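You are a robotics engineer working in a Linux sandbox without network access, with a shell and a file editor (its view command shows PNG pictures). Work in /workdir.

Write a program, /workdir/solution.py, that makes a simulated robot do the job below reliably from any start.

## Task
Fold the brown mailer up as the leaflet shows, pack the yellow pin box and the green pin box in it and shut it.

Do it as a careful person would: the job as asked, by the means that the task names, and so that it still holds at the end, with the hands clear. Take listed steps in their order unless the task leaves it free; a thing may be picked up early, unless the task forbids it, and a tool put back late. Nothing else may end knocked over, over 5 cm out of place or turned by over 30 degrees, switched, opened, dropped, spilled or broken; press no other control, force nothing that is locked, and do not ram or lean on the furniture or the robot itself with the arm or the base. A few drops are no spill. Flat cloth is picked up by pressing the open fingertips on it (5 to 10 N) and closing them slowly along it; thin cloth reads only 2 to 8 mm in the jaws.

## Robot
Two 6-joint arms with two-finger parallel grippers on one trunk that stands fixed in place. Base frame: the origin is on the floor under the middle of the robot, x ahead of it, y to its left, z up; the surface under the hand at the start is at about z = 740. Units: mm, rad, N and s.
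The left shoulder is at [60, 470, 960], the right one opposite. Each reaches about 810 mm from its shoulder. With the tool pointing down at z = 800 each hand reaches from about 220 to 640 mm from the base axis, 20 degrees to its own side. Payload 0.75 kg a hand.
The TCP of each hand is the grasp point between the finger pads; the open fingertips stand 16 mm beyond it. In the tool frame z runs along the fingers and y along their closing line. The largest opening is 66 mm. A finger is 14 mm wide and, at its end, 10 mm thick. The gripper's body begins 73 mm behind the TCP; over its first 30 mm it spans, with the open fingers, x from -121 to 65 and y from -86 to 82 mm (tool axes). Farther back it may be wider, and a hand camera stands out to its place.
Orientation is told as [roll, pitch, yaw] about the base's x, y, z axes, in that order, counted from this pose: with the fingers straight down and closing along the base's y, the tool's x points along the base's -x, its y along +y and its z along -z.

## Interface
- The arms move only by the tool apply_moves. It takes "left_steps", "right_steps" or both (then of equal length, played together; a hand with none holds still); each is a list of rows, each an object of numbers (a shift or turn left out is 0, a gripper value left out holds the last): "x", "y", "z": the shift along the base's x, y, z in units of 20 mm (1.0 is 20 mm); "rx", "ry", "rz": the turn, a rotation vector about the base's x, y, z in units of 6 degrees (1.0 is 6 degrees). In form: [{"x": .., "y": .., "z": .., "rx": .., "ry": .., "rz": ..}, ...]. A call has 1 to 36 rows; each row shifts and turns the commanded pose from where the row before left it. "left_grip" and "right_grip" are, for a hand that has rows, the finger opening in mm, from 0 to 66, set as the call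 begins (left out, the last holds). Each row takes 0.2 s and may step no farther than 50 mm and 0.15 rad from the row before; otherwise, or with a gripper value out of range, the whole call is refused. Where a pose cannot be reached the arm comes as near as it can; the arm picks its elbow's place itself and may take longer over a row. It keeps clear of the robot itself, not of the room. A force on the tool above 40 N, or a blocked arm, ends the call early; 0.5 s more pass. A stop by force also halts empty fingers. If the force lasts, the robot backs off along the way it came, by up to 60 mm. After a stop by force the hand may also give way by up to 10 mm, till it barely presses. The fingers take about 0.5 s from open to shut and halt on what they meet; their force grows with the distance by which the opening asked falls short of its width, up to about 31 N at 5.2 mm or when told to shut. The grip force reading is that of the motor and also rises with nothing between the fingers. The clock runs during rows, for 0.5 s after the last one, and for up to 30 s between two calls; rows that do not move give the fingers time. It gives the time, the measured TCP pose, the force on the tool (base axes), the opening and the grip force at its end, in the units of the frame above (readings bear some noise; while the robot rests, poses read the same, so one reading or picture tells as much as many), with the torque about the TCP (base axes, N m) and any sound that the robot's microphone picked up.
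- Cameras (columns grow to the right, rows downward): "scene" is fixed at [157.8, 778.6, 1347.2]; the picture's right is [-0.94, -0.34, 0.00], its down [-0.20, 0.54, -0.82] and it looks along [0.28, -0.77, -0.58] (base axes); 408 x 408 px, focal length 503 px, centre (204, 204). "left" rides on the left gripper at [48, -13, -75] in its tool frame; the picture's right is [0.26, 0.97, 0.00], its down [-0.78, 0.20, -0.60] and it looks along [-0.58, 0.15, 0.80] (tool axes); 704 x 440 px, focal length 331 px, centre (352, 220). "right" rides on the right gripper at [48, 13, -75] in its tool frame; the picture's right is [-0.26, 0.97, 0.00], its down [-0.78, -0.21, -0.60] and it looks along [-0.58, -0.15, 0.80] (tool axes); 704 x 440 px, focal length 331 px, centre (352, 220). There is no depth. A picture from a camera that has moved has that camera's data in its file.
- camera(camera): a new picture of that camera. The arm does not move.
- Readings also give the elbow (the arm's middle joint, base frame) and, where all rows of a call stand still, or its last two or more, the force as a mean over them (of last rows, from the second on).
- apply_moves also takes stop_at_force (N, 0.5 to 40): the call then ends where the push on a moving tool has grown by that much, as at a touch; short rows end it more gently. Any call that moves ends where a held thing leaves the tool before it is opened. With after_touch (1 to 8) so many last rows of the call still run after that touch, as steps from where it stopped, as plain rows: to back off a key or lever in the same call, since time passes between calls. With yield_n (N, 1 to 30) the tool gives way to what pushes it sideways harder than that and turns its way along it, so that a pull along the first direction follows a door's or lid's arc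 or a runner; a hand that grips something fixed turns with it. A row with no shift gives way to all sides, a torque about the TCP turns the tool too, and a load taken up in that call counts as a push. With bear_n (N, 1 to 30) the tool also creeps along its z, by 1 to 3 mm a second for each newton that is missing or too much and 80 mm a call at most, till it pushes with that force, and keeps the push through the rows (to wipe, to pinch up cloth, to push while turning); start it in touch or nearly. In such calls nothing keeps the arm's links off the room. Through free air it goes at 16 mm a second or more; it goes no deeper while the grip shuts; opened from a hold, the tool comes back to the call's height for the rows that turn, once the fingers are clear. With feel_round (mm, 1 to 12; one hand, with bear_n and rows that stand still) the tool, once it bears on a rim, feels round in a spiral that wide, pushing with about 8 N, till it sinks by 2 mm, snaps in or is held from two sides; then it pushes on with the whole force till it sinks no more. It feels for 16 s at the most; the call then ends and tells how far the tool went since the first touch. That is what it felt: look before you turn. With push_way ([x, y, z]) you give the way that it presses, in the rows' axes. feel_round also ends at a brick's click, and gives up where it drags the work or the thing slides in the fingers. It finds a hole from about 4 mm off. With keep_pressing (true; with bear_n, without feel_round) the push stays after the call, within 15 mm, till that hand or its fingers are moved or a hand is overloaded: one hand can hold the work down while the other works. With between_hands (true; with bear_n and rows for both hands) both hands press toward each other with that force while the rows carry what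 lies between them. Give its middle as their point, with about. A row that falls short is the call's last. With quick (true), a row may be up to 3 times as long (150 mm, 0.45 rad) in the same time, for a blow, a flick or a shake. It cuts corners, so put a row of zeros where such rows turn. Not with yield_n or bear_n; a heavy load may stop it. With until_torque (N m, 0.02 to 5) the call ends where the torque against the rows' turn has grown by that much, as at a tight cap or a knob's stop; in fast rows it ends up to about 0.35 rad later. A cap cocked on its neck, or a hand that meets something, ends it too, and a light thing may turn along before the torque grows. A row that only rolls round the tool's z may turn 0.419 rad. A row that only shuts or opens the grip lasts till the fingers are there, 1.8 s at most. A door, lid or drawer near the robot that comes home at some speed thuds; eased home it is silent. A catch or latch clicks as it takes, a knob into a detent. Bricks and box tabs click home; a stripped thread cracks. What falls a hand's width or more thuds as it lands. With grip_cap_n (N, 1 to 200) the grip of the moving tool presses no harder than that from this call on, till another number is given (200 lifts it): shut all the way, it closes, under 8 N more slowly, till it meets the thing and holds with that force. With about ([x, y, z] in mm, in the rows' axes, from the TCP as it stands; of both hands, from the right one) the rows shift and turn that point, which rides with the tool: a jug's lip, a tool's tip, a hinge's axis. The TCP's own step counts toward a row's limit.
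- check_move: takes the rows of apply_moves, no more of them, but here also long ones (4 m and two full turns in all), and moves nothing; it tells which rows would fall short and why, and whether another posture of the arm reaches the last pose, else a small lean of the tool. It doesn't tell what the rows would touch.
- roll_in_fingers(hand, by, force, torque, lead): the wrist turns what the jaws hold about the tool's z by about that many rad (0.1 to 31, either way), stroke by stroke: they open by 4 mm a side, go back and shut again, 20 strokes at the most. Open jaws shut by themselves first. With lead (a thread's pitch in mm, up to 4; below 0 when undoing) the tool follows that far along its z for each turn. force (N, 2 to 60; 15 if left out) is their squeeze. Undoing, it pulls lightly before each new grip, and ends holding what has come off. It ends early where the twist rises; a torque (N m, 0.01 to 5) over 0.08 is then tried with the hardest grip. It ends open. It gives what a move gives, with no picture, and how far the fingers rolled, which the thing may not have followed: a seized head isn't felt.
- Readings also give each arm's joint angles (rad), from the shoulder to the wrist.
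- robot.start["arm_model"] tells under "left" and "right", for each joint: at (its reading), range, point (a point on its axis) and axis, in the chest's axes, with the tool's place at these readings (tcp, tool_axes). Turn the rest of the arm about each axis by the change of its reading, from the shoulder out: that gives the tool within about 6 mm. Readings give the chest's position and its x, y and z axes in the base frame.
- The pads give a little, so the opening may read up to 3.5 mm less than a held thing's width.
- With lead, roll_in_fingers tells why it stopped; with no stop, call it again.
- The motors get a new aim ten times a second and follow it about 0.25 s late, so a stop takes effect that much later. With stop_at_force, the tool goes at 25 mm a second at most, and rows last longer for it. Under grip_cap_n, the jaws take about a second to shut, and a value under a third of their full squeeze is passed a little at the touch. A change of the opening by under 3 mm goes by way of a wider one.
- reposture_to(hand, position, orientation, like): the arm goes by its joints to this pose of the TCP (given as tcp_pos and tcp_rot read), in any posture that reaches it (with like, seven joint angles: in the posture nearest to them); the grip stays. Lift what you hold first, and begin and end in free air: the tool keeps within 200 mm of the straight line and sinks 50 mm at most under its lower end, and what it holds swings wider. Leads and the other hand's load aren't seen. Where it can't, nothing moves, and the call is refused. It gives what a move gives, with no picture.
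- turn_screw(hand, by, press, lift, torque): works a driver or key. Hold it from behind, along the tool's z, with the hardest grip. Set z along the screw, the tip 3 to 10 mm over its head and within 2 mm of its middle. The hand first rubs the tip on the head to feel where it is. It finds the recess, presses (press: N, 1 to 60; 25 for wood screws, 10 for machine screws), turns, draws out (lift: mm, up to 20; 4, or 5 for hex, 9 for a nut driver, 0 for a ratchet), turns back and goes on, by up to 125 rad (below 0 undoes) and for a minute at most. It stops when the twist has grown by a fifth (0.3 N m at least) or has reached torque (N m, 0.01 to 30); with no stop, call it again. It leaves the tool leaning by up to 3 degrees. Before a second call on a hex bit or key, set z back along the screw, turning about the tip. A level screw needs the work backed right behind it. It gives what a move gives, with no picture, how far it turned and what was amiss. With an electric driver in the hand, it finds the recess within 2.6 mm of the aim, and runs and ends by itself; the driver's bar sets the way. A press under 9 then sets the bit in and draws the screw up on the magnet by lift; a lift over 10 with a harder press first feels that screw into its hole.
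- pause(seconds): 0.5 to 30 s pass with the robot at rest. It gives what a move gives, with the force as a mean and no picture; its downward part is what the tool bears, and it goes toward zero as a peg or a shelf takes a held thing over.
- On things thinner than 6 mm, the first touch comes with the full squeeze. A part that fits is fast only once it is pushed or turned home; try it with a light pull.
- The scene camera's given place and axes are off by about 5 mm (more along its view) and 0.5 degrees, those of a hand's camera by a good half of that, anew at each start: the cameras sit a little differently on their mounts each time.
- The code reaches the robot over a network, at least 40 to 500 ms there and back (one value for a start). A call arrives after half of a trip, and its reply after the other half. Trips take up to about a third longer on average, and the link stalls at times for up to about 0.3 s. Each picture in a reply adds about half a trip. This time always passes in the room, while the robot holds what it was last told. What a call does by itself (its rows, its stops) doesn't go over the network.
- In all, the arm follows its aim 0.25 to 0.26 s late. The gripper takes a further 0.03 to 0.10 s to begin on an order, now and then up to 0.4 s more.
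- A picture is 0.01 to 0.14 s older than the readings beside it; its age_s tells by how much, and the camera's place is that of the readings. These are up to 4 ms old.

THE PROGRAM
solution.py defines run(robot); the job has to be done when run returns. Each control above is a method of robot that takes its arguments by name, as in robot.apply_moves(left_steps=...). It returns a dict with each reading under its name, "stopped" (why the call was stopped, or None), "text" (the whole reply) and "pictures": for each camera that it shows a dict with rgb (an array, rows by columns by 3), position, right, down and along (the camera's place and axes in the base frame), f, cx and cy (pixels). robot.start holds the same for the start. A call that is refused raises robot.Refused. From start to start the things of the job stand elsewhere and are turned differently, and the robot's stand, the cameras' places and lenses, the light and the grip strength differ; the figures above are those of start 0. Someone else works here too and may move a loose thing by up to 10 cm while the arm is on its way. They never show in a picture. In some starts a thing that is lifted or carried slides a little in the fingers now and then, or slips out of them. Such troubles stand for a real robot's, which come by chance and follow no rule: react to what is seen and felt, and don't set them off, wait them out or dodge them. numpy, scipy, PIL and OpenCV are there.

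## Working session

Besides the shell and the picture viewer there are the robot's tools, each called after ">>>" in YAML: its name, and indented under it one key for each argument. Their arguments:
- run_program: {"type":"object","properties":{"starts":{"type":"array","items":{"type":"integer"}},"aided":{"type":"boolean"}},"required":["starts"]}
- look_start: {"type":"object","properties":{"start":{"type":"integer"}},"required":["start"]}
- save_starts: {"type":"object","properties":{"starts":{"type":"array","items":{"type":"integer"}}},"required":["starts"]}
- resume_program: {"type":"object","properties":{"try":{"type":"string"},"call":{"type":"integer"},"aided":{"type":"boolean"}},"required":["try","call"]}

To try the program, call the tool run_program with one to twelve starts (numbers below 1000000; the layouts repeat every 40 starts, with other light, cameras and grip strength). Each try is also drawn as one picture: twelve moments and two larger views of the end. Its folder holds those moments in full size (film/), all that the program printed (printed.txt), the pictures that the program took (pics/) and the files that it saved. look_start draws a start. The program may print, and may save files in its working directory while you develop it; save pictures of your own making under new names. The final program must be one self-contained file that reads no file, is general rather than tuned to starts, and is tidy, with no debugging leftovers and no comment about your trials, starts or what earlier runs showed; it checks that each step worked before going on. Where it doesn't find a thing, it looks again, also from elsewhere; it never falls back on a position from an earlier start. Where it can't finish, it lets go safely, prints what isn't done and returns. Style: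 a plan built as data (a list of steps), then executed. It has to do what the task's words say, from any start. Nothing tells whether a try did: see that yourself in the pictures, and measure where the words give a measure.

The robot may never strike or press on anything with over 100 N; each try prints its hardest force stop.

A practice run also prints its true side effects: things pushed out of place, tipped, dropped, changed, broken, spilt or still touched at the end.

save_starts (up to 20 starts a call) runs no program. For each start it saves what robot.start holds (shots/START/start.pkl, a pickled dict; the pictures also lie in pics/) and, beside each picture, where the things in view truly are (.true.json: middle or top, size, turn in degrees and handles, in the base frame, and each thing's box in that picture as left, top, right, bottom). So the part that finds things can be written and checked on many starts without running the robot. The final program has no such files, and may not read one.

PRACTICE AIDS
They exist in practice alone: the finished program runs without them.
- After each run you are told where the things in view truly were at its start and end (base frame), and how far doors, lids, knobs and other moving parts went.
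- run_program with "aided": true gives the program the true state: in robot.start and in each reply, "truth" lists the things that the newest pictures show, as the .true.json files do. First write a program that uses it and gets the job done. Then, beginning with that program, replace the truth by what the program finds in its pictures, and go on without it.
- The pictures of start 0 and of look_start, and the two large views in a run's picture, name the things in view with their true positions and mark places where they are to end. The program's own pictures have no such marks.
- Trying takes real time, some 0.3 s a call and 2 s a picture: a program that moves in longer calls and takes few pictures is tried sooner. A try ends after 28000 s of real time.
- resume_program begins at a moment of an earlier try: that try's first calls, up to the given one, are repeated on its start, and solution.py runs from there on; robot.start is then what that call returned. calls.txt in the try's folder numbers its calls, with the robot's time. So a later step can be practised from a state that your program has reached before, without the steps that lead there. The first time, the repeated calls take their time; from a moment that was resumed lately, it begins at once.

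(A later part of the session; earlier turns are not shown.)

```bash
cd /workdir && cat exp/common.py
```

```text
DRY = 'dry' in __import__('os').getcwd()
def tool(pos, lean=0, toward=0, spin=0):
    """fingers lean by `lean` degrees from straight down, pointing to heading `toward`; spin about vertical first"""
    return frame(turn(np.radians(lean) * vec(sind(toward), -cosd(toward), 0)) @ rot_z(spin) @ DOWN, pos)

class Job:
    pass

def survey(job):
    H = job.hands; B = job.box
    sightings = []; views = {h: [] for h in HANDS}
    for aim, z, yaw, pit, rol in (((60, 60), 150, 0, 10, 0), ((40, 60), 130, -60, 0, -25), ((60, 40), 140, -85, 15, -5), ((30, 60), 110, -25, -15, -10)):
        ways = {}
        for h in HANDS:
            g = SIDE[h]
            R = rot_x(rol * g) @ rot_z(yaw * g) @ rot_y(pit) @ DOWN
            d = R @ vec(-.3, 0, .95)
            p = apply(B, [aim[0], aim[1] * g, 0]) - d * z / -d[2]
            p[0] = max(p[0], 290)
            p[1] = g * max(g * p[1], g * B[1, 3] + 175)
            ways[h] = frame(R, p)
        H.move(ways, step=40)
        show(job)
        for h in HANDS:
            v = H.look(h); views[h].append(v)
            C, info, n, seen = fit_blank(v, inverse(B) @ v.pose, (40, 30, 20, 12, 8, 5, 4, 4))
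            log(h, n, seen)
            if n > 60 and n > .6 * seen: sightings.append((v, C, info))
    F = {h: (views[h][0],) + fit_fingers(views[h]) for h in HANDS}
    job.box = calibrate(H.arms, B, sightings, F)
    log("box", gap(B, job.box), [np.degrees(a.offset) for a in H.arms.values()])


def begin(robot):
    if RESUME:
        job = restore(robot, Job)
    else:
        job = Job(); job.hands = Hands(Spy(robot)); job.box = true_blank(job.hands.robot.truth)
        B = true_box(job.hands.robot); survey(job); job.shift = job.box @ inverse(B)
        checkpoint("cal", job)
    global JOB
    JOB = job; job.angles = {k: job.hands.robot.truth["brown mailer " + k]["now"] for k in CREASES if "brown mailer " + k in job.hands.robot.truth}
    return job, job.hands

def run(robot):
    try:
        main(robot)
    except Trouble as e:
        import traceback
        log("TROUBLE", e); print("TROUBLE", e, [x.line[:80] for x in traceback.extract_tb(e.__traceback__)][1])

def true_box(spy):
    T = spy.truth; m = T["brown mailer"]
    yaws = [m["yaw"] + 90]
    for n, off in (("front wall", -90), ("back wall", 90), ("left outer wall", 0), ("right outer wall", 180)):
        if "brown mailer " + n in spy.fresh:
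            a = T["brown mailer " + n]["axis"]; yaws.append(np.degrees(np.arctan2(a[1], a[0])) + off)
    return frame(rot_z(np.mean((np.array(yaws) + 90) % 180 - 90)), [m["centre"][0], m["centre"][1], 740])

def retruth(job):
    if "brown mailer" not in job.hands.robot.fresh: job.hands.look("scene")
    if not DRY:
        job.box = job.shift @ true_box(job.hands.robot)
        job.angles = {k: job.hands.robot.truth["brown mailer " + k]["now"] for k in CREASES if "brown mailer " + k in job.hands.robot.truth}

def press(job, h, x, y, w=0, lean=40, force=18, z=70):
    """h holds the base down at (x, y), leaning out to its side"""
    H = job.hands; g = SIDE[h]
    P = lambda z: job.box @ tool((x, y, 3 + 7 * sind(lean) + z), lean, -90 * g, -90 * g)
    H.move({h: P(z)}, grips={h: w}); H.move({h: P(6)}); H.move({h: P(0)}, step=3, push={h: (0, 0, -force)})

def up(job, h, z=50):
    job.hands.move({h: frame(pos=(0, 0, z)) @ job.hands.arms[h].pose})

def pry(job, h, edge, inward, length, top=48, spin=0, half=9.5, force=11, lean=2):
    H = job.hands; inward = vec(*inward, 0); edge = vec(*edge, 0)
    toward = np.degrees(np.arctan2(-inward[1], -inward[0]))
    P = lambda d, z: job.box @ tool(edge + inward * (d - half) + UP * z, lean, toward, spin)
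    def where():
        p = apply(inverse(job.box), H.arms[h].pose[:3, 3]); return (p - edge) @ inward + half, p[2]
    F = job.box[:3, :3] @ inward * force
    H.move({h: P(-8, 40)}, grips={h: 0}); H.move({h: P(-6, 4)}, step=12)
    H.move({h: P(-5, -1.5)}, step=2, push={h: -3 * UP})
    H.move({h: P(1, where()[1] - .5)}, step=2, push={h: F * .8 - 4 * UP}); d0, z0 = where()
    d, floor = where(); show(job, "edge d%.1f %.1f floor %.1f %.1f" % (d0, d, z0, floor), [h])
    arc = lambda a: P(d + length * (1 - cosd(a)) + min(a, 6) / 6, floor + length * sind(a))
    H.move({h: [arc(a) for a in (2, 4, 7, 11, 16)]}, step=6, push={h: F}); show(job, "pry", [h])
    H.move({h: [arc(a) for a in np.linspace(22, top, 5)]}, step=6, push={h: F}, touching=[h]); show(job, "pry", [h])
    d, z = where()
    H.move({h: [P(d - 14, z), P(d - 16, z + 15)]}, step=10); show(job, "pried", [h])

def now(job, name):
    return job.hands.robot.truth["brown mailer " + name]["now"] if not DRY else 20

def wait(job, h, x=-10, y=215, z=90):
    return job.box @ tool((x, SIDE[h] * y, z), 20, -90 * SIDE[h], 0)

def slide(job, target, x=-15, y=140, force=12):
    H = job.hands
    both = lambda B, z: {h: B @ tool((x, SIDE[h] * y, 7.5 + z), 30, -90 * SIDE[h], 0) for h in HANDS}
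    H.move({h: [both(job.box, 60)[h], both(job.box, 8)[h]] for h in HANDS}, grips={h: 0 for h in HANDS})
    H.move(both(job.box, 0), step=3, push={h: (0, 0, -force) for h in HANDS}); show(job, "on")
    g = gap(job.box, target); n = int(np.linalg.norm(g[3:]) / .15) + 1
    P = {h: force * (.5 * unit(both(target, 0)[h][:3, 3] - both(job.box, 0)[h][:3, 3]) - UP) for h in HANDS}
    angles, job.angles = job.angles, {}
    H.move({h: [both(moved(job.box, g * k / n), 0)[h] for k in range(1, n + 1)] for h in HANDS}, step=10, push=P); job.angles = angles
    job.box = target; show(job, "slid")
    H.move({h: [both(target, 15)[h], wait(job, h)] for h in HANDS}, step=20)
    retruth(job); log("slid", gap(target, job.box)[:2], heading(job.box) - heading(target))

def place(job, x, y, hd=0):
    return frame(rot_z(hd), (x, y, job.box[2, 3]))

def fold_back(job):
    H = job.hands
    if not hasattr(job, "w"):
        press(job, "left", 160, 50, 40)
        pry(job, "right", (166, -128), (0, 1), 46)
        up(job, "left"); retruth(job)
        press(job, "left", -40, 84, 50, 52, 22); retruth(job); job.w = 1; checkpoint("wing", job)
    def wing(wall, lid, phi, r=30, up=0):
        return job.box @ panel_pose("right lid wing", {"back wall": wall, "lid": lid, "right lid wing": phi}) @ tool((168, -82 - r, 1.5 + up), 90, 90)
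    low = lambda y, z, lean=40: job.box @ tool((168, y, z), lean, 90) @ frame(pos=(0, 22, 0))
    H.move({"right": low(-150, 40)}, grips={"right": 44}); H.move({"right": low(-140, 10)}); H.look("right")
    H.move({"right": low(-138, 5)}, step=3, push={"right": -2 * UP}); show(job, "low", ["right"])
    H.move({"right": [low(-124, 5.5), low(-118, 15, 44), low(-104, 20, 46)]}, step=4, touching=HANDS); show(job)
    H.move({"right": wing(0, 0, 44, 28, 0)}, step=8, grips={"right": 0}, touching=HANDS); show(job)
    for part in (((10, 0, 40), (25, 0, 32), (45, 0, 20), (70, 0, 0)), ((90, 0, -15),), ((110, 0, -25),)):
        H.move({"right": [wing(*s) for s in part]}, step=8, touching=HANDS); show(job, "wall%d" % part[-1][0])
    H.robot.pause(seconds=5); H.look("left"); show(job)
    H.move({"right": [wing(90, 0, -15), wing(64, 0, -5)]}, step=8, touching=HANDS); show(job)
    H.grip({"right": 30})
    H.move({"right": wing(64, 0, -5, 70)}); H.look("scene"); show(job)
    retruth(job)

PAD = np.array([[x, y, 0] for x in (-7, 7) for y in (-9.5, 9.5)])
def touch(name, angles, spot, R, off=0, side=-1):
    T = panel_pose(name, angles); n = -side * T[:3, 2]; c = PAD @ R.T; k = (c @ n).argmax()
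    return frame(R, apply(T, (*spot, 1.5 + side * (1.5 + off))) - c[k])

def rot(lean, toward, spin): return tool((0, 0, 0), lean, toward, spin)[:3, :3]

def fold_back2(job, top=155):
    H = job.hands
    def behind(a, off=0, y=-76):
        lean, toward = np.interp(a, (64, 110, 155), (61, 58, 50)), np.interp(a, (64, 110, 155), (121, 121, 112))
        r = np.interp(a, (50, 120, 155), (50, 45, 45))
        return job.box @ touch("back wall", {"back wall": a}, (51.5 + r, y), rot(lean, toward, toward), off)
    a0 = now(job, "back wall") if not DRY else 62
    H.move({"right": behind(a0, 14, -160)}, grips={"right": 0}); H.move({"right": behind(a0, 8)}, step=10)
    F = lambda a, k=1: k * .058 * a * job.box[:3, :3] @ vec(-sind(a), 0, cosd(a))
    for part in ((a0, 95), (110, 125), (140, top)):
        H.move({"right": [behind(a) for a in part]}, step=6, push={"right": F(part[-1])}); show(job, "a%d" % part[-1])
    H.robot.pause(seconds=7); H.look("left"); show(job, "", [])
    H.move({"right": [behind(a) for a in (130, 110, 90)] + [behind(80, 8), behind(80, 20, -160)]}, step=10, touching=HANDS); H.look("left"); show(job)
    retruth(job)

def fold_front(job, top=155, y=35):
    H = job.hands
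    press(job, "left", 17, 84, 28, 52, 22, z=40); retruth(job); show(job)
    pry(job, "right", (-106.3, y), (1, 0), 54.8, half=7, top=46); retruth(job)
    a0 = now(job, "front wall")
    def before(a, r, off=0):
        return job.box @ touch("front wall", {"front wall": a}, (-51.5 - r, y), rot(np.interp(a, (40, 155), (16, 33)), 0, 0), off)
    e = vec(-51.5 - 54.8 * cosd(a0), y, 54.8 * sind(a0))
    low = lambda dx, z: job.box @ tool((e[0] - 7 - (e[2] - 4) * .29 + dx, y, z), 16, 0, 0)
    H.move({"right": [low(-10, 60)]}); H.move({"right": low(-6, 5)}, step=12); show(job, "low", ["right"])
    F = lambda a, k=1: k * .058 * a * job.box[:3, :3] @ vec(sind(a), 0, cosd(a))
    H.move({"right": [low(2, 5), low(9, 16), before(55, 42)]}, step=5, push={"right": F(50)}); show(job, "scoop")
    for part in ((75, 95), (110, 125), (140, top)):
        H.move({"right": [before(a, 43) for a in part]}, step=6, push={"right": F(part[-1])}); show(job, "a%d" % part[-1])
    H.robot.pause(seconds=7); H.look("left"); show(job, "", [])
    H.move({"right": [before(a, 43) for a in (130, 110, 90)] + [before(80, 43, 5), before(80, 90, 5)]}, step=10, touching=HANDS); H.look("left"); show(job)
    retruth(job)

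def leave(job, h):
    p = apply(inverse(job.box), job.hands.arms[h].pose[:3, 3]); T = job.hands.arms[h].pose
    job.hands.move({h: [frame(pos=(0, 0, 8)) @ T, frame(pos=job.box[:3, :3] @ vec(0, SIDE[h] * 175 - p[1], 60)) @ T]}, step=15)

def insist(job, h, pose, push, tol=2, most=28, tries=4):
    H = job.hands; arm = H.arms[h]; push = np.array(push, float)
    for _ in range(tries):
        error = pose[:3, 3] - arm.pose[:3, 3]
        if np.linalg.norm(error) < tol: break
        jac = arm.forward(arm.q)[1][:3]
        push = push + np.linalg.solve(jac @ (jac / arm.STIFFNESS).T, error) * .8
        push *= min(1, most / np.linalg.norm(push))
        H.move({h: pose}, step=3, push={h: push}); show(job, "insist " + fmt(job.box[:3, :3].T @ push), [h])
    return push

def watch(job, cam, times=(1, 2, 4, 8)):
    for t in times:
        job.hands.robot.pause(seconds=t); job.hands.look(cam); show(job, "t%.0f" % job.hands.robot.last["time"], [])

def front_pose(job, a, y, s0=11, off=0):
    lam = np.interp(a, (25, 70, 145), (4, 14, 26))
    u, n, f = vec(-cosd(a), 0, sind(a)), vec(sind(a), 0, cosd(a)), vec(sind(lam), 0, -cosd(lam))
    edge = vec(-51.5, y, 1.5) + 54.8 * u - 1.5 * n
    corner = edge + s0 * (f if a + lam < 90 else -u)
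    return job.box @ tool(corner - (9.5 + off) * vec(cosd(lam), 0, sind(lam)), lam, 0, np.interp(a, (60, 130), (-88, -66)))

def fold_front2(job, y=50, hold=7):
    H = job.hands; R = job.box[:3, :3]
    a0 = now(job, "front wall") if not DRY else 26
    job.angles = {k: v for k, v in job.angles.items() if k != "front wall"}
    F = lambda a, rad: R @ (.058 * a * vec(sind(a), 0, cosd(a)) + rad * vec(cosd(a), 0, -sind(a)))
    H.move({"right": frame(pos=(0, 0, 35)) @ front_pose(job, a0, y, off=10)}); H.move({"right": front_pose(job, a0, y, off=7)}, step=10); show(job, "by", ["right"])
    for part, rad in (((a0,), 5), ((a0 + 10, 50, 65), 4), ((80, 95), 3), ((110, 124), 3), ((135, 148), 3)):
        H.move({"right": [front_pose(job, a, y) for a in part]}, step=6, push={"right": F(part[-1], rad)}); show(job, "a%d" % part[-1])
    insist(job, "right", front_pose(job, 152, y), F(148, 3), most=24, tries=3)
    watch(job, "left", hold)
    H.move({"right": [front_pose(job, a, y) for a in (130, 110, 90)] + [front_pose(job, 80, y, off=6), frame(pos=(0, 0, 30)) @ front_pose(job, 80, y, off=6)]}, step=10, touching=HANDS); H.look("left"); show(job)
    retruth(job)

def pry_front(job, y=-18, force=8):
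    H = job.hands; h = "right"; R = job.box[:3, :3]
    job.angles = {k: v for k, v in job.angles.items() if k != "front wall"}
    P = lambda x, z, lean=0: job.box @ tool((x - 9.5, y, z + 9.5 * sind(lean)), lean, 0, -90)
    where = lambda: apply(inverse(job.box), H.arms[h].pose[:3, 3])[[0, 2]] + [9.5, 0]
    F = R @ vec(force, 0, 0)
    H.move({h: P(-114, 30)}, grips={h: 0}); H.move({h: P(-113, 4)}, step=12)
    H.move({h: P(-112, -1.5)}, step=2, push={h: -3 * UP})
    H.move({h: P(-106, where()[1] - .5)}, step=2, push={h: F * .7 - 3 * UP}); x, z = where(); show(job, "edge", [h])
    H.move({h: [P(x + .5, z + k) for k in (2, 4, 6, 8, 10)]}, step=3, push={h: F}); show(job, "lift", [h])
    H.move({h: [P(x - 5, z + 9)]}, step=3); show(job, "off", [h])
    H.move({h: P(x - 5, z - .5, 5)}, step=3, push={h: -2 * UP}); show(job, "down", [h])
    H.move({h: P(x + 1.5, where()[1] - 9.5 * sind(5) - .3, 5)}, step=3, push={h: F * .7 - UP}); show(job, "edge", [h])
    arc = lambda a: P(x + 54.8 * (1 - cosd(a)), z + 54.8 * sind(a) - np.interp(a, (6, 30), (6, 8)), np.interp(a, (6, 45), (5, 12)))
    for part in ((9, 13, 18), (24, 30), (38, 46, 54)):
        H.move({h: [arc(a) for a in part]}, step=5, push={h: F * .8}); show(job, "a%d" % part[-1], [h])
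    H.move({h: [arc(45), frame(pos=R @ vec(-12, 0, 0)) @ arc(32), frame(pos=R @ vec(-12, 0, 35)) @ arc(32)]}, step=10); show(job, "pried", [h])

def side_wait(job, h, x=-30, y=215, z=90):
    return job.box @ tool((x, SIDE[h] * y, z), 30, -90 * SIDE[h], -90 * SIDE[h])

def wall_x(a, z): return 51.5 + z * cosd(a) / sind(a)

def hold_front(job, h):
    H = job.hands; g = SIDE[h]
    P = lambda x, z: job.box @ tool((x, g * (48 + (z - 38) * .4), z), 35, -90 * g, -90 * g)
    x = -wall_x(now(job, "front wall") if not DRY else 90, 50)
    H.move({h: P(x, 85)}, grips={h: 34}); H.move({h: P(x, 62)}, step=12); H.move({h: P(-51.5, 38)}, step=8, settle=1.5)
    H.grip({h: 0}); H.look(h); show(job, "hold")

def unhold(job, h):
    H = job.hands; g = SIDE[h]
    H.grip({h: 24}); H.move({h: [job.box @ tool((-51.5, g * 70, 90), 35, -90 * g, -90 * g), side_wait(job, h)]})

def ear_pose(job, h, e, x, y, dz=0):
    g = SIDE[h]; lean, z = (64, 30) if e > 0 else (30, 28)
    return job.box @ frame(pos=(e * 51.5, 0, 0)) @ frame(rot_y(2 * e)) @ tool((e * x, g * y, z + dz), lean, -90 * g, -90 * g)

def hold_back(job, h):
    H = job.hands; x0 = wall_x(now(job, "back wall") if not DRY else 85, 30) - 51.5
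    P = lambda *a: ear_pose(job, h, 1, *a)
    H.move({h: P(x0 + 6, 175, 25)}, grips={h: 44}); H.move({h: [P(x0 + 6, 140), P(x0 + 2, 100), P(0, 73)]}, step=12, settle=1.5)
    H.grip({h: 0}); H.look(h); show(job, "hold")

def ear(job, h, e):
    H = job.hands; w = 44
    job.angles = {k: v for k, v in job.angles.items() if not k.startswith(h) or "ear" not in k}
    P = lambda xa, y, dz=0: ear_pose(job, h, e, xa + w / 2, y, dz)     # xa: inner face of the finger that goes inside
    H.move({h: [P(38, 175, 25)]}, grips={h: w})
    H.move({h: [P(38, 118)]}, step=15)
    H.move({h: [P(0, 116), P(-18, 108), P(-25, 92)]}, step=8); show(job, "ear", [h])
    H.move({h: [P(-22, 73)]}, step=8); show(job, "ear", [h])
    H.grip({h: 0}); show(job, "pinch", [h])

def off_ear(job, h, e):
    H = job.hands
    H.grip({h: 44})
    H.move({h: [ear_pose(job, h, e, 0, 100, 5), ear_pose(job, h, e, 0, 170, 35)]}, step=15); H.look(h); show(job, "eared", [h])

def side_wall(job, h):
    H = job.hands; g = SIDE[h]; o = OTHER[h]
    job.angles = {k: v for k, v in job.angles.items() if not k.startswith(h) or "wall" not in k}
    P = lambda y, z, lean, spin=180, x=-22: job.box @ tool((x, g * y, z), lean, -90 * g, -spin * g)
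    held = H.arms[o].goal_pose
    tilt = job.box @ frame(pos=(0, -g * 93, 0)) @ frame(rot_x(g * 7)) @ frame(pos=(0, g * 93, 2)) @ inverse(job.box)
    H.move({h: P(240, 50, 48, 90)}, grips={h: 0})
    H.move({o: tilt @ held, h: P(230, 11, 48, 90)}, step=8); H.look(h); show(job, "tilt")
    H.move({h: [P(200, 12, 48, 90), P(198, 26, 48, 90), P(183, 46, 45, 90)]}, step=8); show(job, "scoop")
    H.move({o: held}, step=4); show(job, "flat")
    H.move({h: [P(155, 70, 25, 125), P(122, 85, 12, 170)]}, step=10); show(job, "S2", [h])
    H.move({h: [P(122, 85, 12), P(100, 78, 12)]}, step=8, grips={h: 56}); show(job, "S3", [h])
    H.move({h: [P(91, 58, 12), P(88, 42, 5)]}, step=6); H.look(h); show(job, "S4", [h])
    H.move({h: [P(83, 28, 0), P(82, 14, -6)]}, step=5, grips={h: 36}); show(job, "S5", [h])
    clicks = H.clicks
    H.move({h: P(88, 16, -3)}, grips={h: 0}, touching=[h]); H.grip({h: 0}); tab(job, h, "S6")
    H.move({h: P(89.7, 16, 0)}, step=3, touching=[h]); tab(job, h, "up")
    H.grip({h: 0}, grip_cap_n=5); tab(job, h, "light")
    z = apply(inverse(job.box), H.arms[h].pose[:3, 3])[2]
    for k in range(5):
        if H.clicks > clicks: break
        H.move({h: P(89.7, z - 1.5 * k, 0)}, step=1, push={h: -(8 + 2 * k) * UP}); tab(job, h, "down")
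    H.grip({h: 26}, grip_cap_n=200); H.move({h: P(88, 72, 0)}, step=15); tab(job, h, "side")
    H.move({h: side_wait(job, h)}); H.look(o); show(job, "side", [h])

def top_up(job, h):
    H = job.hands; g = SIDE[h]; angles, job.angles = job.angles, {}
    P = lambda x, y: job.box @ tool((x, g * y, 113), 55, -90 * g, -90 * g)
    H.move({h: [P(40, 190), P(105, 160), P(100, 108)]}, grips={h: 0}); H.move({h: [P(70, 108), P(50, 106)]}, step=10); show(job, "topup", [h])
    H.move({h: [P(62, 108), P(75, 112)]}, step=4); H.move({h: [P(78, 165), P(20, 190)]}); H.look(h); show(job, "topped", [h]); job.angles = angles

def roll_in(job, h):
    H = job.hands; g = SIDE[h]
    job.angles = {k: v for k, v in job.angles.items() if not k.startswith(h) or "wall" not in k}
    P = lambda y, z, lean, spin=180, x=-22: job.box @ tool((x, g * y, z), lean, -90 * g, -spin * g)
    H.move({h: [P(215, 110, 10, 135), P(195, 72, 8)]}, grips={h: 56}); H.look(OTHER[h]); show(job, "by", [h])
    H.move({h: [P(150, 80, 10), P(122, 82, 12), P(100, 76, 12)]}, step=8); show(job, "S3", [h])
    H.move({h: [P(91, 58, 12), P(88, 42, 5)]}, step=6); show(job, "S4", [h])
    H.move({h: P(89.7, 27, 0)}, step=5, grips={h: 38}); show(job, "S5", [h])
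    H.grip({h: 20}); show(job, "S6", [h])
    H.grip({h: 0}); H.look(h); show(job, "S7", [h]); log([l for l in H.reply["text"].split("\n") if "lick" in l or "ound" in l])
    H.grip({h: 26}); H.look(h); show(job, "open", [h]); H.move({h: P(89.7, 75, 0)}, step=15); H.look(h); show(job, "side", [h])
    H.move({h: side_wait(job, h, z=120)})

def tab(job, h, tag=""):
    T = job.hands.robot.truth; a = [T["brown mailer %s %s" % (h, n)]["now"] for n in ("outer wall", "wall top", "inner wall")]
    c = np.cumsum(a); L = vec(55, 7, 55.3); arm = job.hands.arms[h]; p = (inverse(job.box) @ arm.pose)
    log("#%d %s" % (job.hands.robot.n, tag), a, "?" * ("brown mailer %s inner wall" % h not in job.hands.robot.fresh), "tab y%.1f z%.1f" % (93.2 + L @ cosd(c), 1.5 + L @ sind(c)),
        fmt(p[:3, 3], 1), "lean%.1f" % (-SIDE[h] * np.degrees(p[1, 2])), "w%.1f f%.0f" % (arm.opening, job.hands.robot.last[h + "_grasp_force"]), "F=%.0f B=%.0f" % (now(job, "front wall"), now(job, "back wall")))

def lid_pose(job, h, x, y, L=0, dz=0, B=88, lean=55):
    g = SIDE[h]
    on = panel_pose("lid", {"back wall": B, "lid": L}) @ inverse(panel_pose("lid", {"back wall": 90}))
    return job.box @ on @ tool((51.5 + x, g * y, 118 + dz), lean, -90 * g, -90 * g)

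def hold_lid(job, h):
    H = job.hands; P = lambda *a: lid_pose(job, h, *a)
    H.move({h: P(0, 165, 0, 20)}, grips={h: 44}); H.move({h: [P(0, 130), P(0, 68)]}, step=15, settle=1.5)
    H.grip({h: 0}); show(job, "hold")

def wing(job, h):
    H = job.hands; w = 44
    P = lambda xa, y, dz=0: lid_pose(job, h, xa + w / 2, y, 0, dz)
    H.move({h: [P(-22, 165, 20), P(25, 160, 10)]}, grips={h: w})
    H.move({h: [P(25, 112)]}, step=15)
    H.move({h: [P(0, 109), P(-18, 101), P(-25, 85)]}, step=8); show(job, "wing", [h])
    H.move({h: [P(-22, 65)]}, step=8); show(job, "wing", [h])
    H.grip({h: 0}); show(job, "pinch", [h])

def off_lid(job, h, L=0):
    H = job.hands
    H.grip({h: 40})
    H.move({h: [lid_pose(job, h, 0, 95, L, 15), lid_pose(job, h, 0, 165, L, 40)]}, step=15); H.look(h); show(job, "off", [h])

def drag(job, h, target):
    H = job.hands; angles, job.angles = job.angles, {}
    H.move({h: target @ inverse(job.box) @ H.arms[h].goal_pose}, step=12, touching=[h]); job.box = target; job.angles = angles

def prebend(job, h, top=118):
    H = job.hands; g = SIDE[h]
    def P(T, off=0, y=30):
        tw = -g * np.interp(T, (0, 120), (112, 62))
        return job.box @ touch("tuck flap", {"back wall": 88, "tuck flap": T}, (206.1 + 35, g * y), rot(62, tw, tw), off)
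    H.move({h: [job.box @ tool((20, g * 190, 180), 55, -90 * g, -90 * g), P(0, 14, 150), P(0, 8)]}, grips={h: 0})
    for part in ((0, 25, 50), (75, 100, top)):
        H.move({h: [P(T) for T in part]}, step=8); show(job, "T%d" % part[-1], [h])
    H.move({h: [P(90), P(60, 6), P(60, 15, 170)]}, step=15); H.look(h); show(job, "bent", [h])

def shut(job, h):
    H = job.hands; o = OTHER[h]; g = SIDE[h]
    def rod(L, T, off=0):
        return job.box @ touch("tuck flap", {"back wall": 90, "lid": L, "tuck flap": T}, (206.1 + 29, -7 * g), rot(np.interp(L + T, (70, 185), (3, 17)), 0, -90 * g), off)
    back = lambda off, y=15: job.box @ touch("back wall", {"back wall": 90}, (51.5 + 44, -g * y), rot(60, 108 * g, 108 * g), off)
    X = job.box[:3, 0]
    H.move({h: [job.box @ tool((-20, g * 150, 200), 15, -45 * g, -90 * g), rod(0, 58, 18)]}, grips={h: 0})
    H.move({h: [rod(0, 60), rod(12, 68), rod(25, 75), rod(38, 80)]}, step=8); H.look(o); show(job, "L38", [h])
    H.move({o: [back(20, 170), back(12)]}, grips={o: 0}); H.move({o: back(-3)}, step=3); show(job, "back")
    def sync(): job.box = frame(pos=X * (X @ (H.arms[o].pose - back(0))[:3, 3])) @ job.box
    sync()
    for L, T in ((42, 100), (45, 120), (45, 120), (52, 120), (60, 120), (69, 114)):
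        F = job.box[:3, :3] @ vec(-cosd(L + T), 0, -sind(L + T)) * (T - 55) / 14
        H.move({h: rod(L, T), o: back(0)}, step=4, push={h: F, o: -X * (X @ F)}); show(job, "L%d T%d" % (L, T)); sync()
    H.look(h)
    H.move({h: [rod(69, 110, 15), frame(pos=(0, 0, 50)) @ rod(69, 110, 15)], o: [back(6), back(25, 170)]}, step=12); H.look(o); show(job, "free"); checkpoint("tucked", job)
    if not DRY and now(job, "tuck flap") < 85: return
    top = lambda L, off=0: job.box @ touch("lid", {"back wall": 88, "lid": L}, (106.3 + 82, 0), rot(0, 0, -90 * g), off)
    H.move({h: top(66, 15)}); H.move({h: [top(L) for L in (68, 80)]}, step=5); show(job, "press")
    H.move({h: top(92)}, step=4, push={h: -5 * UP}); H.look(o); show(job, "shut")
    H.move({h: top(90, 40)}, step=10); H.look(o); show(job, "up"); watch(job, o, (2, 8, 20))

def pin(job, h):
    hold_front(job, h); H = job.hands
    H.move({h: H.arms[h].goal_pose}, push={h: -13 * UP}, touching=[h]); retruth(job); show(job, "pinned")
    job.angles = {k: v for k, v in job.angles.items() if "wing" not in k and k not in ("lid", "tuck flap")}

def prebend(job, h, top=122):
    H = job.hands; g = SIDE[h]
    def P(T, y=52, r=28):
        on = panel_pose("tuck flap", {"back wall": 88, "tuck flap": T}) @ inverse(panel_pose("tuck flap", {"back wall": 90}))
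        return job.box @ on @ tool((51.5, g * y, 156.1 + r), 86, -90 * g, 90 * g)
    H.move({h: [job.box @ tool((10, g * 200, 170), 40, -90 * g, 0), P(0, 150)]}, grips={h: 36}); H.move({h: P(0)}, step=15, settle=1.5); H.look(h)
    H.grip({h: 0}); show(job, "T0", [h])
    for part in ((20, 40), (60, 80), (100, top)):
        H.move({h: [P(T) for T in part]}, step=10, touching=[h]); show(job, "T%d" % part[-1], [h])
    H.move({h: [P(T) for T in (105, 85, 65)]}, step=10, touching=[h]); H.grip({h: 30})
    H.move({h: [P(65, 150), P(0, 170, -20)]}, step=20); H.look(h); show(job, "bent", [h])

def wing(job, h, hold=22, spin=90):
    H = job.hands; w = 44; g = SIDE[h]
    P = lambda xa, y, dz=0: job.box @ tool((53 + xa + w / 2, g * y, 96 + dz), 55, -90 * g, spin * g)
    H.move({h: [P(-22, 170, 40), P(25, 160, 15)]}, grips={h: w})
    H.move({h: [P(25, 110)]}, step=15)
    H.move({h: [P(-3, 108), P(-20, 100)]}, step=8); show(job, "wing", [h])
    H.move({h: [P(-27, 85, 6), P(-22, 62, 12)]}, step=8); show(job, "wing", [h])
    H.grip({h: 0}); show(job, "pinch", [h]); H.robot.pause(seconds=hold)
    H.grip({h: 44}); H.move({h: [P(-22, 95, 25), P(-22, 170, 50)]}, step=15); H.look(h); show(job, "off", [h])

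def pack(job, h, name):
    H = job.hands; g = SIDE[h]; t = H.robot.truth[name]; angles, job.angles = job.angles, job.angles
    c = apply(job.shift, (t["centre"][0], t["centre"][1], 740))
    spin = -g * ((-g * t["yaw"] - 10) % 180 + 10)
    P = lambda c, s, z: frame(rot_z(s), c) @ tool((0, 0, z), 16, 180, 0)
    H.move({h: [frame(pos=(0, 0, 60)) @ H.arms[h].pose, P(c, spin / 2 - 45 * g, 130), P(c, spin, 70)]}, grips={h: 66}); H.look(h)
    H.move({h: P(c, spin, 25)}, step=15, settle=1.5); H.move({h: P(c, spin, 5)}, step=8); H.grip({h: 0}); show(job, "got", [h])
    goal = apply(job.box, (4, g * 32, 3)); end = heading(job.box) - 180 * g
    H.move({h: [P(c, spin, 40), P(c, spin, 110)]}, step=15); log(H.robot.truth[name], H.robot.pause(seconds=1)[h + "_force"])
    H.move({h: [P(apply(job.box, (-10, g * 230, 0)), (spin + end) / 2, 110), P(apply(job.box, (-20, g * 170, 0)), end, 100), P(goal + (-15, 0, 0), end, 85)]}); H.look(h); show(job, "over", [h])
    H.move({h: P(goal, end, 25)}, step=12, settle=1.5); H.move({h: P(goal, end, 5.5)}, step=5); H.grip({h: 56}); show(job, "down", [h])
    H.move({h: [P(goal + (-10, 0, 0), end, 85)]}, step=15); H.look(h); H.move({h: [job.box @ tool((-30, g * 150, 130), 15, -90 * g, -135 * g), side_wait(job, h, z=120)]}); show(job, "packed", [h]); log(H.robot.truth[name])
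```

```bash
cd /workdir && for f in exp/e7.py exp/e10.py exp/e12.py exp/e14.py exp/e15.py exp/e16.py exp/e17.py; do echo "## $f"; cat $f; done; echo; cat dev/harness.py dev/build.py dev/dry.py dev/pre.py dev/shape.py dev/last.sh
```

```text
## exp/e7.py
def main(robot):
    job, H = begin(robot)
    H.look("left"); show(job); watch(job, "left", (4, 8)); retruth(job)
    def behind(a, off=0, y=-76):
        lean, toward = np.interp(a, (64, 110, 155), (61, 58, 50)), np.interp(a, (64, 110, 155), (121, 121, 112))
        r = np.interp(a, (50, 120, 155), (50, 45, 45))
        return job.box @ touch("back wall", {"back wall": a}, (51.5 + r, y), rot(lean, toward, toward), off)
    a0 = now(job, "back wall") if not DRY else 75
    H.move({"right": behind(a0, 14, -160)}, grips={"right": 0}); H.move({"right": behind(a0, 8)}, step=10)
    F = lambda a, k=1: k * .058 * a * job.box[:3, :3] @ vec(-sind(a), 0, cosd(a))
    for part in ((a0, 95, 110, 125, 135),):
        H.move({"right": [behind(a) for a in part]}, step=6, push={"right": F(part[-1])}); show(job, "a%d" % part[-1])
    push = insist(job, "right", behind(135), F(135), tol=3)
    H.look("left"); H.look("scene")
    leave(job, "left"); H.look("left"); show(job)
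    H.move({"right": [behind(a) for a in (150, 162)]}, step=4, push={"right": push}); show(job, "162")
    insist(job, "right", behind(162), push)
    watch(job, "left", (1, 6))
    H.move({"right": [behind(a) for a in (130, 110, 90)] + [behind(80, 8), behind(80, 20, -160)]}, step=10, touching=HANDS); H.look("left"); show(job)
    watch(job, "left", (1, 2, 4, 8, 16))
    retruth(job); checkpoint("back", job)
## exp/e10.py
def main(robot):
    job, H = begin(robot)
    retruth(job); up(job, "left", 30); press(job, "left", 17, 84, 4, 52, 24, z=25); retruth(job)
    H.move({"right": [job.box @ tool((-105, -170, 80), 0, 0, -45), job.box @ tool((-115, 25, 45), 0, 0, -90)]})
    pry(job, "right", (-106.3, 52), (1, 0), 54.8, spin=-90, force=9, top=44); retruth(job); checkpoint("pried", job)
    if now(job, "front wall") > 8: fold_front2(job, y=24, hold=(1, 6, 10, 15)); checkpoint("front", job)
## exp/e12.py
def main(robot):
    job, H = begin(robot)
    retruth(job); leave(job, "left"); up(job, "right", 20)
    H.move({"left": side_wait(job, "left"), "right": job.box @ tool((-70, -60, 110), 20, 90, 0)}); H.move({"right": side_wait(job, "right")}); retruth(job); show(job)
    hold_back(job, "right"); retruth(job)
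    ear(job, "left", 1); off_ear(job, "right", 1); ear(job, "right", 1); off_ear(job, "left", 1); off_ear(job, "right", 1)
    H.move({"right": side_wait(job, "right", y=150, z=110)}); retruth(job)
    hold_front(job, "right"); retruth(job); ear(job, "left", -1); off_ear(job, "left", -1); unhold(job, "right")
    H.move({"left": side_wait(job, "left", y=150, z=110)}); retruth(job)
    hold_front(job, "left"); retruth(job); ear(job, "right", -1); off_ear(job, "right", -1)
    H.move({"right": side_wait(job, "right")}); retruth(job); checkpoint("ears", job)
    side_wall(job, "right"); checkpoint("side", job)
## exp/e14.py
def main(robot):
    job, H = begin(robot)
    retruth(job); show(job); up(job, "right", 20)
    top_up(job, "right"); side_wall(job, "right"); unhold(job, "left"); show(job); retruth(job); checkpoint("side", job)
    H.move({"right": side_wait(job, "right", y=150, z=120)})
    hold_front(job, "right"); retruth(job)
    side_wall(job, "left"); unhold(job, "right"); H.look("scene"); show(job); retruth(job); checkpoint("sides", job)
## exp/e15.py
def main(robot):
    job, H = begin(robot)
    retruth(job); show(job); job.angles = {k: v for k, v in job.angles.items() if not k.startswith("right")}
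    h = "right"; g = -1
    P = lambda y, z, lean, spin=180, x=-22: job.box @ tool((x, g * y, z), lean, -90 * g, -spin * g)
    H.move({h: [P(150, 90, 10, 150), P(89.7, 75, 0)]}, grips={h: 28}); H.move({h: P(89.7, 26, 0)}, step=8, settle=1.5); tab(job, h, "astride")
    for w, z in ((13, 23), (10, 20), (9, 17), (8, 14), (7, 11)):
        H.grip({h: w}); tab(job, h, "w%d" % w)
        H.move({h: P(89.7, z, 0)}, step=2, push={h: -8 * UP}); tab(job, h, "down")
    H.grip({h: 0}); tab(job, h, "shut")
    for lean in (-5, -10, -15):
        H.move({h: P(89.7, 12, lean)}, step=3, touching=[h]); tab(job, h, "rock")
    H.grip({h: 26}); tab(job, h, "open")
    H.move({h: [P(89.7, 14, 0), P(89.7, 75, 0)]}, step=10); tab(job, h, "up")
    H.move({h: side_wait(job, h)}); H.look("left"); tab(job, h, "off")
## exp/e16.py
def main(robot):
    job, H = begin(robot)
    retruth(job); show(job)
    H.move({"left": side_wait(job, "left", y=150, z=120)}); pin(job, "left")
    prebend(job, "right"); wing(job, "right"); unhold(job, "left")
    H.move({"right": [job.box @ tool((-10, -200, 140), 30, 90, 0), side_wait(job, "right", y=150, z=120)]}); pin(job, "right")
    wing(job, "left", spin=-90); unhold(job, "right"); H.look("left"); retruth(job); checkpoint("wings", job)
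    job.angles = {k: v for k, v in job.angles.items() if "wing" not in k and k not in ("lid", "tuck flap")}
    if DRY or now(job, "tuck flap") > 50: shut(job, "right")
## exp/e17.py
def main(robot):
    job, H = begin(robot)
    retruth(job); show(job)
    pack(job, "left", "yellow pin box"); retruth(job); pack(job, "right", "green pin box"); retruth(job); checkpoint("packed", job)
    H.move({"left": side_wait(job, "left", y=150, z=120)}); pin(job, "left")
    prebend(job, "right"); wing(job, "right", 10); unhold(job, "left")
    H.move({"right": [job.box @ tool((-10, -200, 140), 30, 90, 0), side_wait(job, "right", y=150, z=120)]}); pin(job, "right")
    wing(job, "left", 5, spin=-90); unhold(job, "right"); H.look("left"); retruth(job); checkpoint("wings", job)
    job.angles = {k: v for k, v in job.angles.items() if "wing" not in k and k not in ("lid", "tuck flap")}
    if DRY or now(job, "tuck flap") > 50: shut(job, "right")



# ================================================================== development harness
import pickle, base64, sys, time
np.set_printoptions(precision=1, suppress=True, linewidth=200)
LOG = open("log.txt", "w")
def log(*a):
    print(*a, file=LOG, flush=True)

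class Spy:
    def __init__(self, robot, n=0):
        self.r, self.n, self.start, self.Refused = robot, n, robot.start, robot.Refused
        self.truth = {t["name"]: t for t in robot.start.get("truth", [])}
        self.fresh = set(self.truth)
        self.last = robot.start
    def __getattr__(self, name):
        f = getattr(self.r, name)
        def call(**kw):
            self.n += 1
            r = f(**kw)
            self.last = {**self.last, **r}
            for k in r:
                if k not in self.start and k not in ('pictures', 'stopped', 'text', 'truth') and 'joints allow' not in k and 'stops so far' not in k and 'mean' not in k and 'taken' not in k and 'stopped in' not in k: log('#%d KEY' % self.n, k, str(r[k])[:90])
            if r.get('stopped'): log('#%d STOP' % self.n, r['stopped'][:70])
            new = {t["name"]: t for t in r.get("truth", [])}
            self.truth.update(new); self.fresh = set(new)
            return r
        return call

SHORT = {"front wall": "F", "back wall": "B", "lid": "L", "tuck flap": "T", "left front ear": "lfe", "right front ear": "rfe",
         "left back ear": "lbe", "right back ear": "rbe", "left outer wall": "lo", "left wall top": "lt", "left inner wall": "li",
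         "right outer wall": "ro", "right wall top": "rt", "right inner wall": "ri", "left lid wing": "lw", "right lid wing": "rw"}
def angles(spy, every=False):
    out = []
    for k, s in SHORT.items():
        n = "brown mailer " + k
        if n in spy.truth and (every or abs(spy.truth[n]["now"]) > 1):
            out.append("%s%s=%.0f" % ("" if n in spy.fresh else "?", s, spy.truth[n]["now"]))
    m = spy.truth.get("brown mailer")
    if m: out.append("%sM=%s/%s/%s" % ("" if "brown mailer" in spy.fresh else "?", fmt(m["centre"]), int(m["yaw"]), m["tilt"]))
    return " ".join(out)

def true_blank(truth):
    m = truth["brown mailer"]
    return frame(rot_z((m["yaw"] + 90 + 90) % 180 - 90), [m["centre"][0], m["centre"][1], 740])

def checkpoint(name, job):
    spy = job.hands.robot
    job.hands.robot = None
    reply, job.hands.reply = job.hands.reply, None
    state = dict(job.__dict__); state["hands"] = dict(job.hands.__dict__)
    state["hands"]["arms"] = {h: a.__dict__ for h, a in job.hands.arms.items()}
    state = {k: v for k, v in state.items() if k not in ("views", "sightings")}
    pickle.dump((spy.n, state, spy.truth), open("ck_%s.pkl" % name, "wb"))
    job.hands.robot, job.hands.reply = spy, reply
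    log("== checkpoint", name, "call", spy.n, "time", spy.last["time"])

def restore(robot, cls):
    n, state, truth = pickle.loads(base64.b64decode(RESUME))
    job = cls.__new__(cls); job.__dict__.update(state)
    job.hands = Hands.__new__(Hands); job.hands.__dict__.update(state["hands"])
    job.hands.arms = {}
    for h, d in state["hands"]["arms"].items():
        job.hands.arms[h] = Arm.__new__(Arm); job.hands.arms[h].push = np.zeros(3); job.hands.arms[h].__dict__.update(d)
    for a in job.hands.arms.values(): a.read(robot.start); a.servo_cov[:6, :6] += np.diag(a.aim_doubt) * 20
    job.hands.clicks = getattr(job.hands, 'clicks', 0); job.hands.robot = Spy(robot, n); job.hands.reply = robot.start
    truth.update(job.hands.robot.truth); job.hands.robot.truth = truth
    return job

def fmt(v, d=0):
    return "(" + ",".join("%.*f" % (d, x + 0.) for x in v).replace("-0,", "0,") + ")"

def show(job, tag="", hands=HANDS):
    H = job.hands; inv = inverse(job.box); s = ""
    for h, a in H.arms.items():
        if h in hands: s += " %s%s e%s F%s w%.0f" % (h[0].upper(), fmt((inv @ a.pose)[:3, 3]), fmt(inv[:3, :3] @ (a.pose[:3, 3] - a.goal_pose[:3, 3])), fmt(inv[:3, :3] @ H.robot.last[h + "_force"]), a.opening)
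    log("#%d %s%s | %s" % (H.robot.n, tag, s, angles(H.robot)))

SERVO = []
_read = Arm.read
def read(self, reply):
    _read(self, reply)
    if hasattr(self, "servo"):
        SERVO.append(dict(hand=self.hand, q=self.q.copy(), goal=self.goal.copy(), aim=self.aim.copy(), slip=self.slip.copy(), servo=self.servo.copy(), push=self.push.copy(),
                          wrench=np.r_[reply[self.hand + "_force"], reply[self.hand + "_ft_torque"]], time=reply["time"], stopped=reply.get("stopped")))
        pickle.dump(SERVO, open("servo.pkl", "wb"))
Arm.read = read
# build.py exp/file.py [runs/NNN/ck_x.pkl]
import sys,glob,base64,pickle
src=''.join(open(f).read() for f in sorted(glob.glob('src/*.py')))
if len(sys.argv)>1:
    src+=open('dev/harness.py').read()
    src+='\nRESUME=%r\n'%(base64.b64encode(open(sys.argv[2],'rb').read()).decode() if len(sys.argv)>2 else None)
    if len(sys.argv)>2: print('resume at call',pickle.load(open(sys.argv[2],'rb'))[0])
    src+=open('exp/common.py').read()+open(sys.argv[1]).read()
compile(src,'solution.py','exec')
open('solution.py','w').write(src)
# dry run of solution.py on an ideal robot: dry.py START
import sys,pickle,os,numpy as np,runpy,traceback
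from scipy.spatial.transform import Rotation as Rot
os.makedirs('/tmp/dry',exist_ok=True);st=pickle.load(open(f'/workdir/shots/{sys.argv[1]}/start.pkl','rb'))
import json
st['truth']=[t for c in('scene','left','right') for t in json.load(open(f'/workdir/shots/{sys.argv[1]}/pics/000_{c}.true.json'))['things']]
os.chdir('/tmp/dry');G=runpy.run_path('/workdir/solution.py');G=G['run'].__globals__
cur={}
orig=G['Arm'].rows_for
def rows_for(self,path):
    cur[self.hand]=(self,path);return orig(self,path)
G['Arm'].rows_for=rows_for
G['Arm'].learn=lambda s,b:None
sys.path.insert(0,'/workdir/dev');import shape
from scipy.spatial import cKDTree
NOW={};W={}
def cloud(a,q,w):
    T,J,pts=a.forward(q+a.offset);B=G['apply'](T,shape.body(a.hand));F=G['apply'](T,shape.fingers(w))
    ring=np.array([[np.cos(t),np.sin(t)] for t in np.arange(0,6.28,.5)]);ax=G["unit"](pts[3]-pts[4]);u=np.cross(ax,[0,0,1]);u/=np.linalg.norm(u);v=np.cross(ax,u)
    A=np.vstack([pts[4]+ax*s+32*ring@np.array([u,v]) for s in range(0,280,12)])
    return F,np.vstack([B,A])
def check(n,k,last):
    worst={}
    for i in range(max(len(cur[h][1]) for h in('left','right') if h+'_steps' in k)):
        for h in('left','right'):
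            if h+'_steps' in k: NOW[h]=cloud(cur[h][0],cur[h][1][i],k.get(h+'_grip',last[h+'_grip_width']))
        for h in NOW:
            P=np.vstack(NOW[h])
            for name,d in(('shelf',np.maximum(P[:,0]-188,np.maximum(P[:,2]-838,792-P[:,2])).min()),('table',NOW[h][1][:,2].min()-740-5)):
                worst[h+' '+name]=min(worst.get(h+' '+name,99),d)
        job=G.get('JOB')
        if job is not None and hasattr(job,'angles'):
            for h in NOW:
                if h+'_steps' in k:
                    P=G['apply'](G['inverse'](job.box),np.vstack(NOW[h]))
                    for kk,nn in shape.LONG.items():
                        if G['panel_pose'](nn,job.angles)[2,2]<.99 or G['panel_pose'](nn,job.angles)[2,3]>9:
                            worst[h[0]+':'+kk]=min(worst.get(h[0]+':'+kk,99),shape.panel_dist(G,P,nn,job.angles).min()-3)
        if len(NOW)==2: worst['hands']=min(worst.get('hands',99),cKDTree(np.vstack(NOW['left'])).query(np.vstack(NOW['right']),distance_upper_bound=40)[0].min()-12)
    bad={k:round(v) for k,v in worst.items() if v<0}
    if bad:
        f=[x for x in traceback.extract_stack() if x.filename.endswith('solution.py')];key=[(x.line[:70]) for x in f if x.name not in('move','play','_send','call','grip')][-1];W.setdefault(key,{}).update({k:min(v,W.get(key,{}).get(k,0)) for k,v in bad.items()})
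class R:
    class Refused(Exception):pass
    start=st;last={k:v for k,v in st.items() if k!='pictures'};rows=0
    def apply_moves(s,**k):
        r=dict(s.last)
        if any(k.get(h+'_steps')==[{'x':0.0}] for h in('left','right')):
            r.update({h+'_grip_width':k[h+'_grip'] for h in('left','right') if h+'_grip' in k});r['time']+=1;r['text']='';s.last=r;return r
        check(0,k,r)
        for h in('left','right'):
            if h+'_steps' in k:
                a,p=cur[h];T=a.forward(p[-1])[0]@G['frame'](pos=-G['TIP']);n=len(p);assert 0<n<=36
                r[h+'_tcp_pos']=list(T[:3,3]);r[h+'_tcp_rot']=list(Rot.from_matrix(T[:3,:3]@G['DOWN']).as_euler('xyz'))
                r[h+'_joint angles']=list(np.insert(p[-1],2,0));r[h+'_grip_width']=k.get(h+'_grip',r[h+'_grip_width'])
        r['time']+=.2*n+.7;r['text']='';s.last=r;return r
    def camera(s,camera): return {'pictures':st['pictures']}
    def pause(s,seconds): return s.last
if G.get('RESUME'):
    import base64
    state=pickle.loads(base64.b64decode(G['RESUME']))[1]
    for h,d in state['hands']['arms'].items():
        T=d['read_pose']@G['frame'](pos=-G['TIP'])
        R.last[h+'_tcp_pos']=list(T[:3,3]);R.last[h+'_tcp_rot']=list(Rot.from_matrix(T[:3,:3]@G['DOWN']).as_euler('xyz'));R.last[h+'_joint angles']=list(np.insert(d['q'],2,0));R.last[h+'_grip_width']=d['opening']
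r=R()
try: G['run'](r);print('dry ok, time',round(r.last['time']))
except BaseException: print(traceback.format_exc()[-900:]);os.system('tail -2 log.txt')
for k,v in W.items(): print('WARN',v,k)
import sys,pickle,glob
sys.path.insert(0,'dev');import shape
exec(''.join(open(f).read() for f in sorted(glob.glob('src/*.py'))));exec(open('exp/common.py').read().split('class Job')[0])
np.set_printoptions(precision=2,suppress=True,linewidth=200)
st=pickle.load(open('shots/38/start.pkl','rb'));A={h:Arm(st,h) for h in HANDS}
ang=shape.ang
def clear(*a,**k): return shape.clear(globals(),*a,**k)
def chain(h,box,poses,seed=None):
    """follow poses (mailer frame) from home; list of joint vectors or None"""
    a=A[h];q=a.home.copy() if seed is None else seed;last=a.forward(q)[0];out=[]
    for T in poses:
        g=gap(last,box@T);n=int(max(np.linalg.norm(g[:3])/30,np.linalg.norm(g[3:])/.12))+1;r=q
        for s in np.arange(1,n+1)/n:
            r2=a.solve(moved(last,g*s),r)
            if r2 is None or abs(r2-r).max()>.7: r=None;break
            r=r2
        out.append(r)
        if r is not None: q,last=r,box@T
    return out
def margin(h,q):
    if q is None: return 'X'
    m=np.minimum(q-Arm.LOWER,Arm.UPPER-q);j=m.argmin();return 'j%d:%.2f'%(j,m[j])
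def BOX(x,y,hd=0): return frame(rot_z(hd),(x,y,740))
PAD=np.array([[x,y,0] for x in(-7,7) for y in(-9.5,9.5)])
def touch(name,angles,spot,R,off=0,side=-1):
    T=panel_pose(name,angles);n=-side*T[:3,2];c=PAD@R.T;k=(c@n).argmax()
    return frame(R,apply(T,(*spot,1.5+side*(1.5+off)))-c[k])
def mind(h,T,w,angles,names):
    P=np.vstack([apply(T,shape.fingers(w)),apply(T,shape.body(h))]);G=globals()
    return {k:shape.panel_dist(G,P,shape.LONG[k],angles).min() for k in names}
def tablegap(h,T): return apply(T,shape.body(h))[:,2].min()
# gripper surface points in the fingertip frame (dev only)
import numpy as np
def boxpts(x0,x1,y0,y1,s0,s1,d=6):
    g=np.stack(np.meshgrid(*[np.linspace(a,b,max(2,int(abs(b-a)/d)+1)) for a,b in((x0,x1),(y0,y1),(-s0,-s1))],indexing='ij'),-1)
    m=np.zeros(g.shape[:3],bool);m[[0,-1]]=1;m[:,[0,-1]]=1;m[:,:,[0,-1]]=1
    return g[m]
def fingers(w):
    P=[]
    for s in np.r_[0:20:2,20:90:4]:
        x0=np.interp(s,[0,70,75,89],[-5,-34,-25,-25]);x1=np.interp(s,[0,50,66,75,89],[5,14,27,18,18])
        y0=min(.138*s,8);y1=np.interp(s,[0,22,50,68,89],[1.7,12.5,22,26,26])
        for g in(1,-1): P.append(boxpts(x0,x1,g*(w/2+y0),g*(w/2+y1),s,s,4))
    return np.vstack([np.vstack(P)+[3,0,1]]+[boxpts(-7,7,g*w/2,g*(w/2+9),0,30,3) for g in(1,-1)])
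def body(hand):
    g=-1 if hand=='left' else 1
    return np.vstack([boxpts(-36,22,-86,86,89,120),boxpts(-38,14,-30,30,120,150),boxpts(-122,-65,-27,27,108,155),boxpts(-65,-35,-10,10,128,150),boxpts(20,62,g*13-13,g*13+13,85,110),boxpts(-35,35,-35,35,150,240,10)])+[3,0,1]
def panel_dist(G,P,name,angles):
    q=G['apply'](G['inverse'](G['panel_pose'](name,angles)),P);c=G['PANELS'][name];e=np.roll(c,-1,0)-c
    n=np.c_[-e[:,1],e[:,0]]/np.linalg.norm(e,axis=1)[:,None]
    if ((c.mean(0)-c)*n).sum(1)[0]>0: n=-n
    d=((q[:,None,:2]-c)*n).sum(2).max(1);dz=abs(q[:,2]-1.5)-1.5
    return np.where((d<0)&(dz<0),np.maximum(d,dz),np.hypot(np.maximum(d,0),np.maximum(dz,0)))
LONG={"F":"front wall","B":"back wall","L":"lid","T":"tuck flap"}
for h in('left','right'):
    for k,n in dict(fe='front ear',be='back ear',o='outer wall',t='wall top',i='inner wall',w='lid wing').items(): LONG[h[0]+k]=h+' '+n
def ang(**k): return {LONG[a]:v for a,v in k.items()}
def clear(G,h,T,w,angles,lim=6,skip=()):
    """T in mailer frame; returns panels nearer than lim: name:(fingers, body)"""
    F=G['apply'](T,fingers(w));B=G['apply'](T,body(h));out={}
    for k,n in list(LONG.items())+[('base','base')]:
        if k in skip: continue
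        a,b=panel_dist(G,F,n,angles).min(),panel_dist(G,B,n,angles).min()
        if a<lim: out[k]=round(a)
        if b<lim: out[k+'^']=round(b)
    if min(F[:,2].min()+2,B[:,2].min()-8)<0: out['table']=(round(F[:,2].min()),round(B[:,2].min()))
    return out
R=$(ls -d runs/* | tail -1); cat $R/log.txt
[ -n "$1" ] && python dev/sheet.py dev/s.png ${2:-3} $1 1 $(ls $R/pics/*.png | grep -v 000_ | tail -${3:-12})
```

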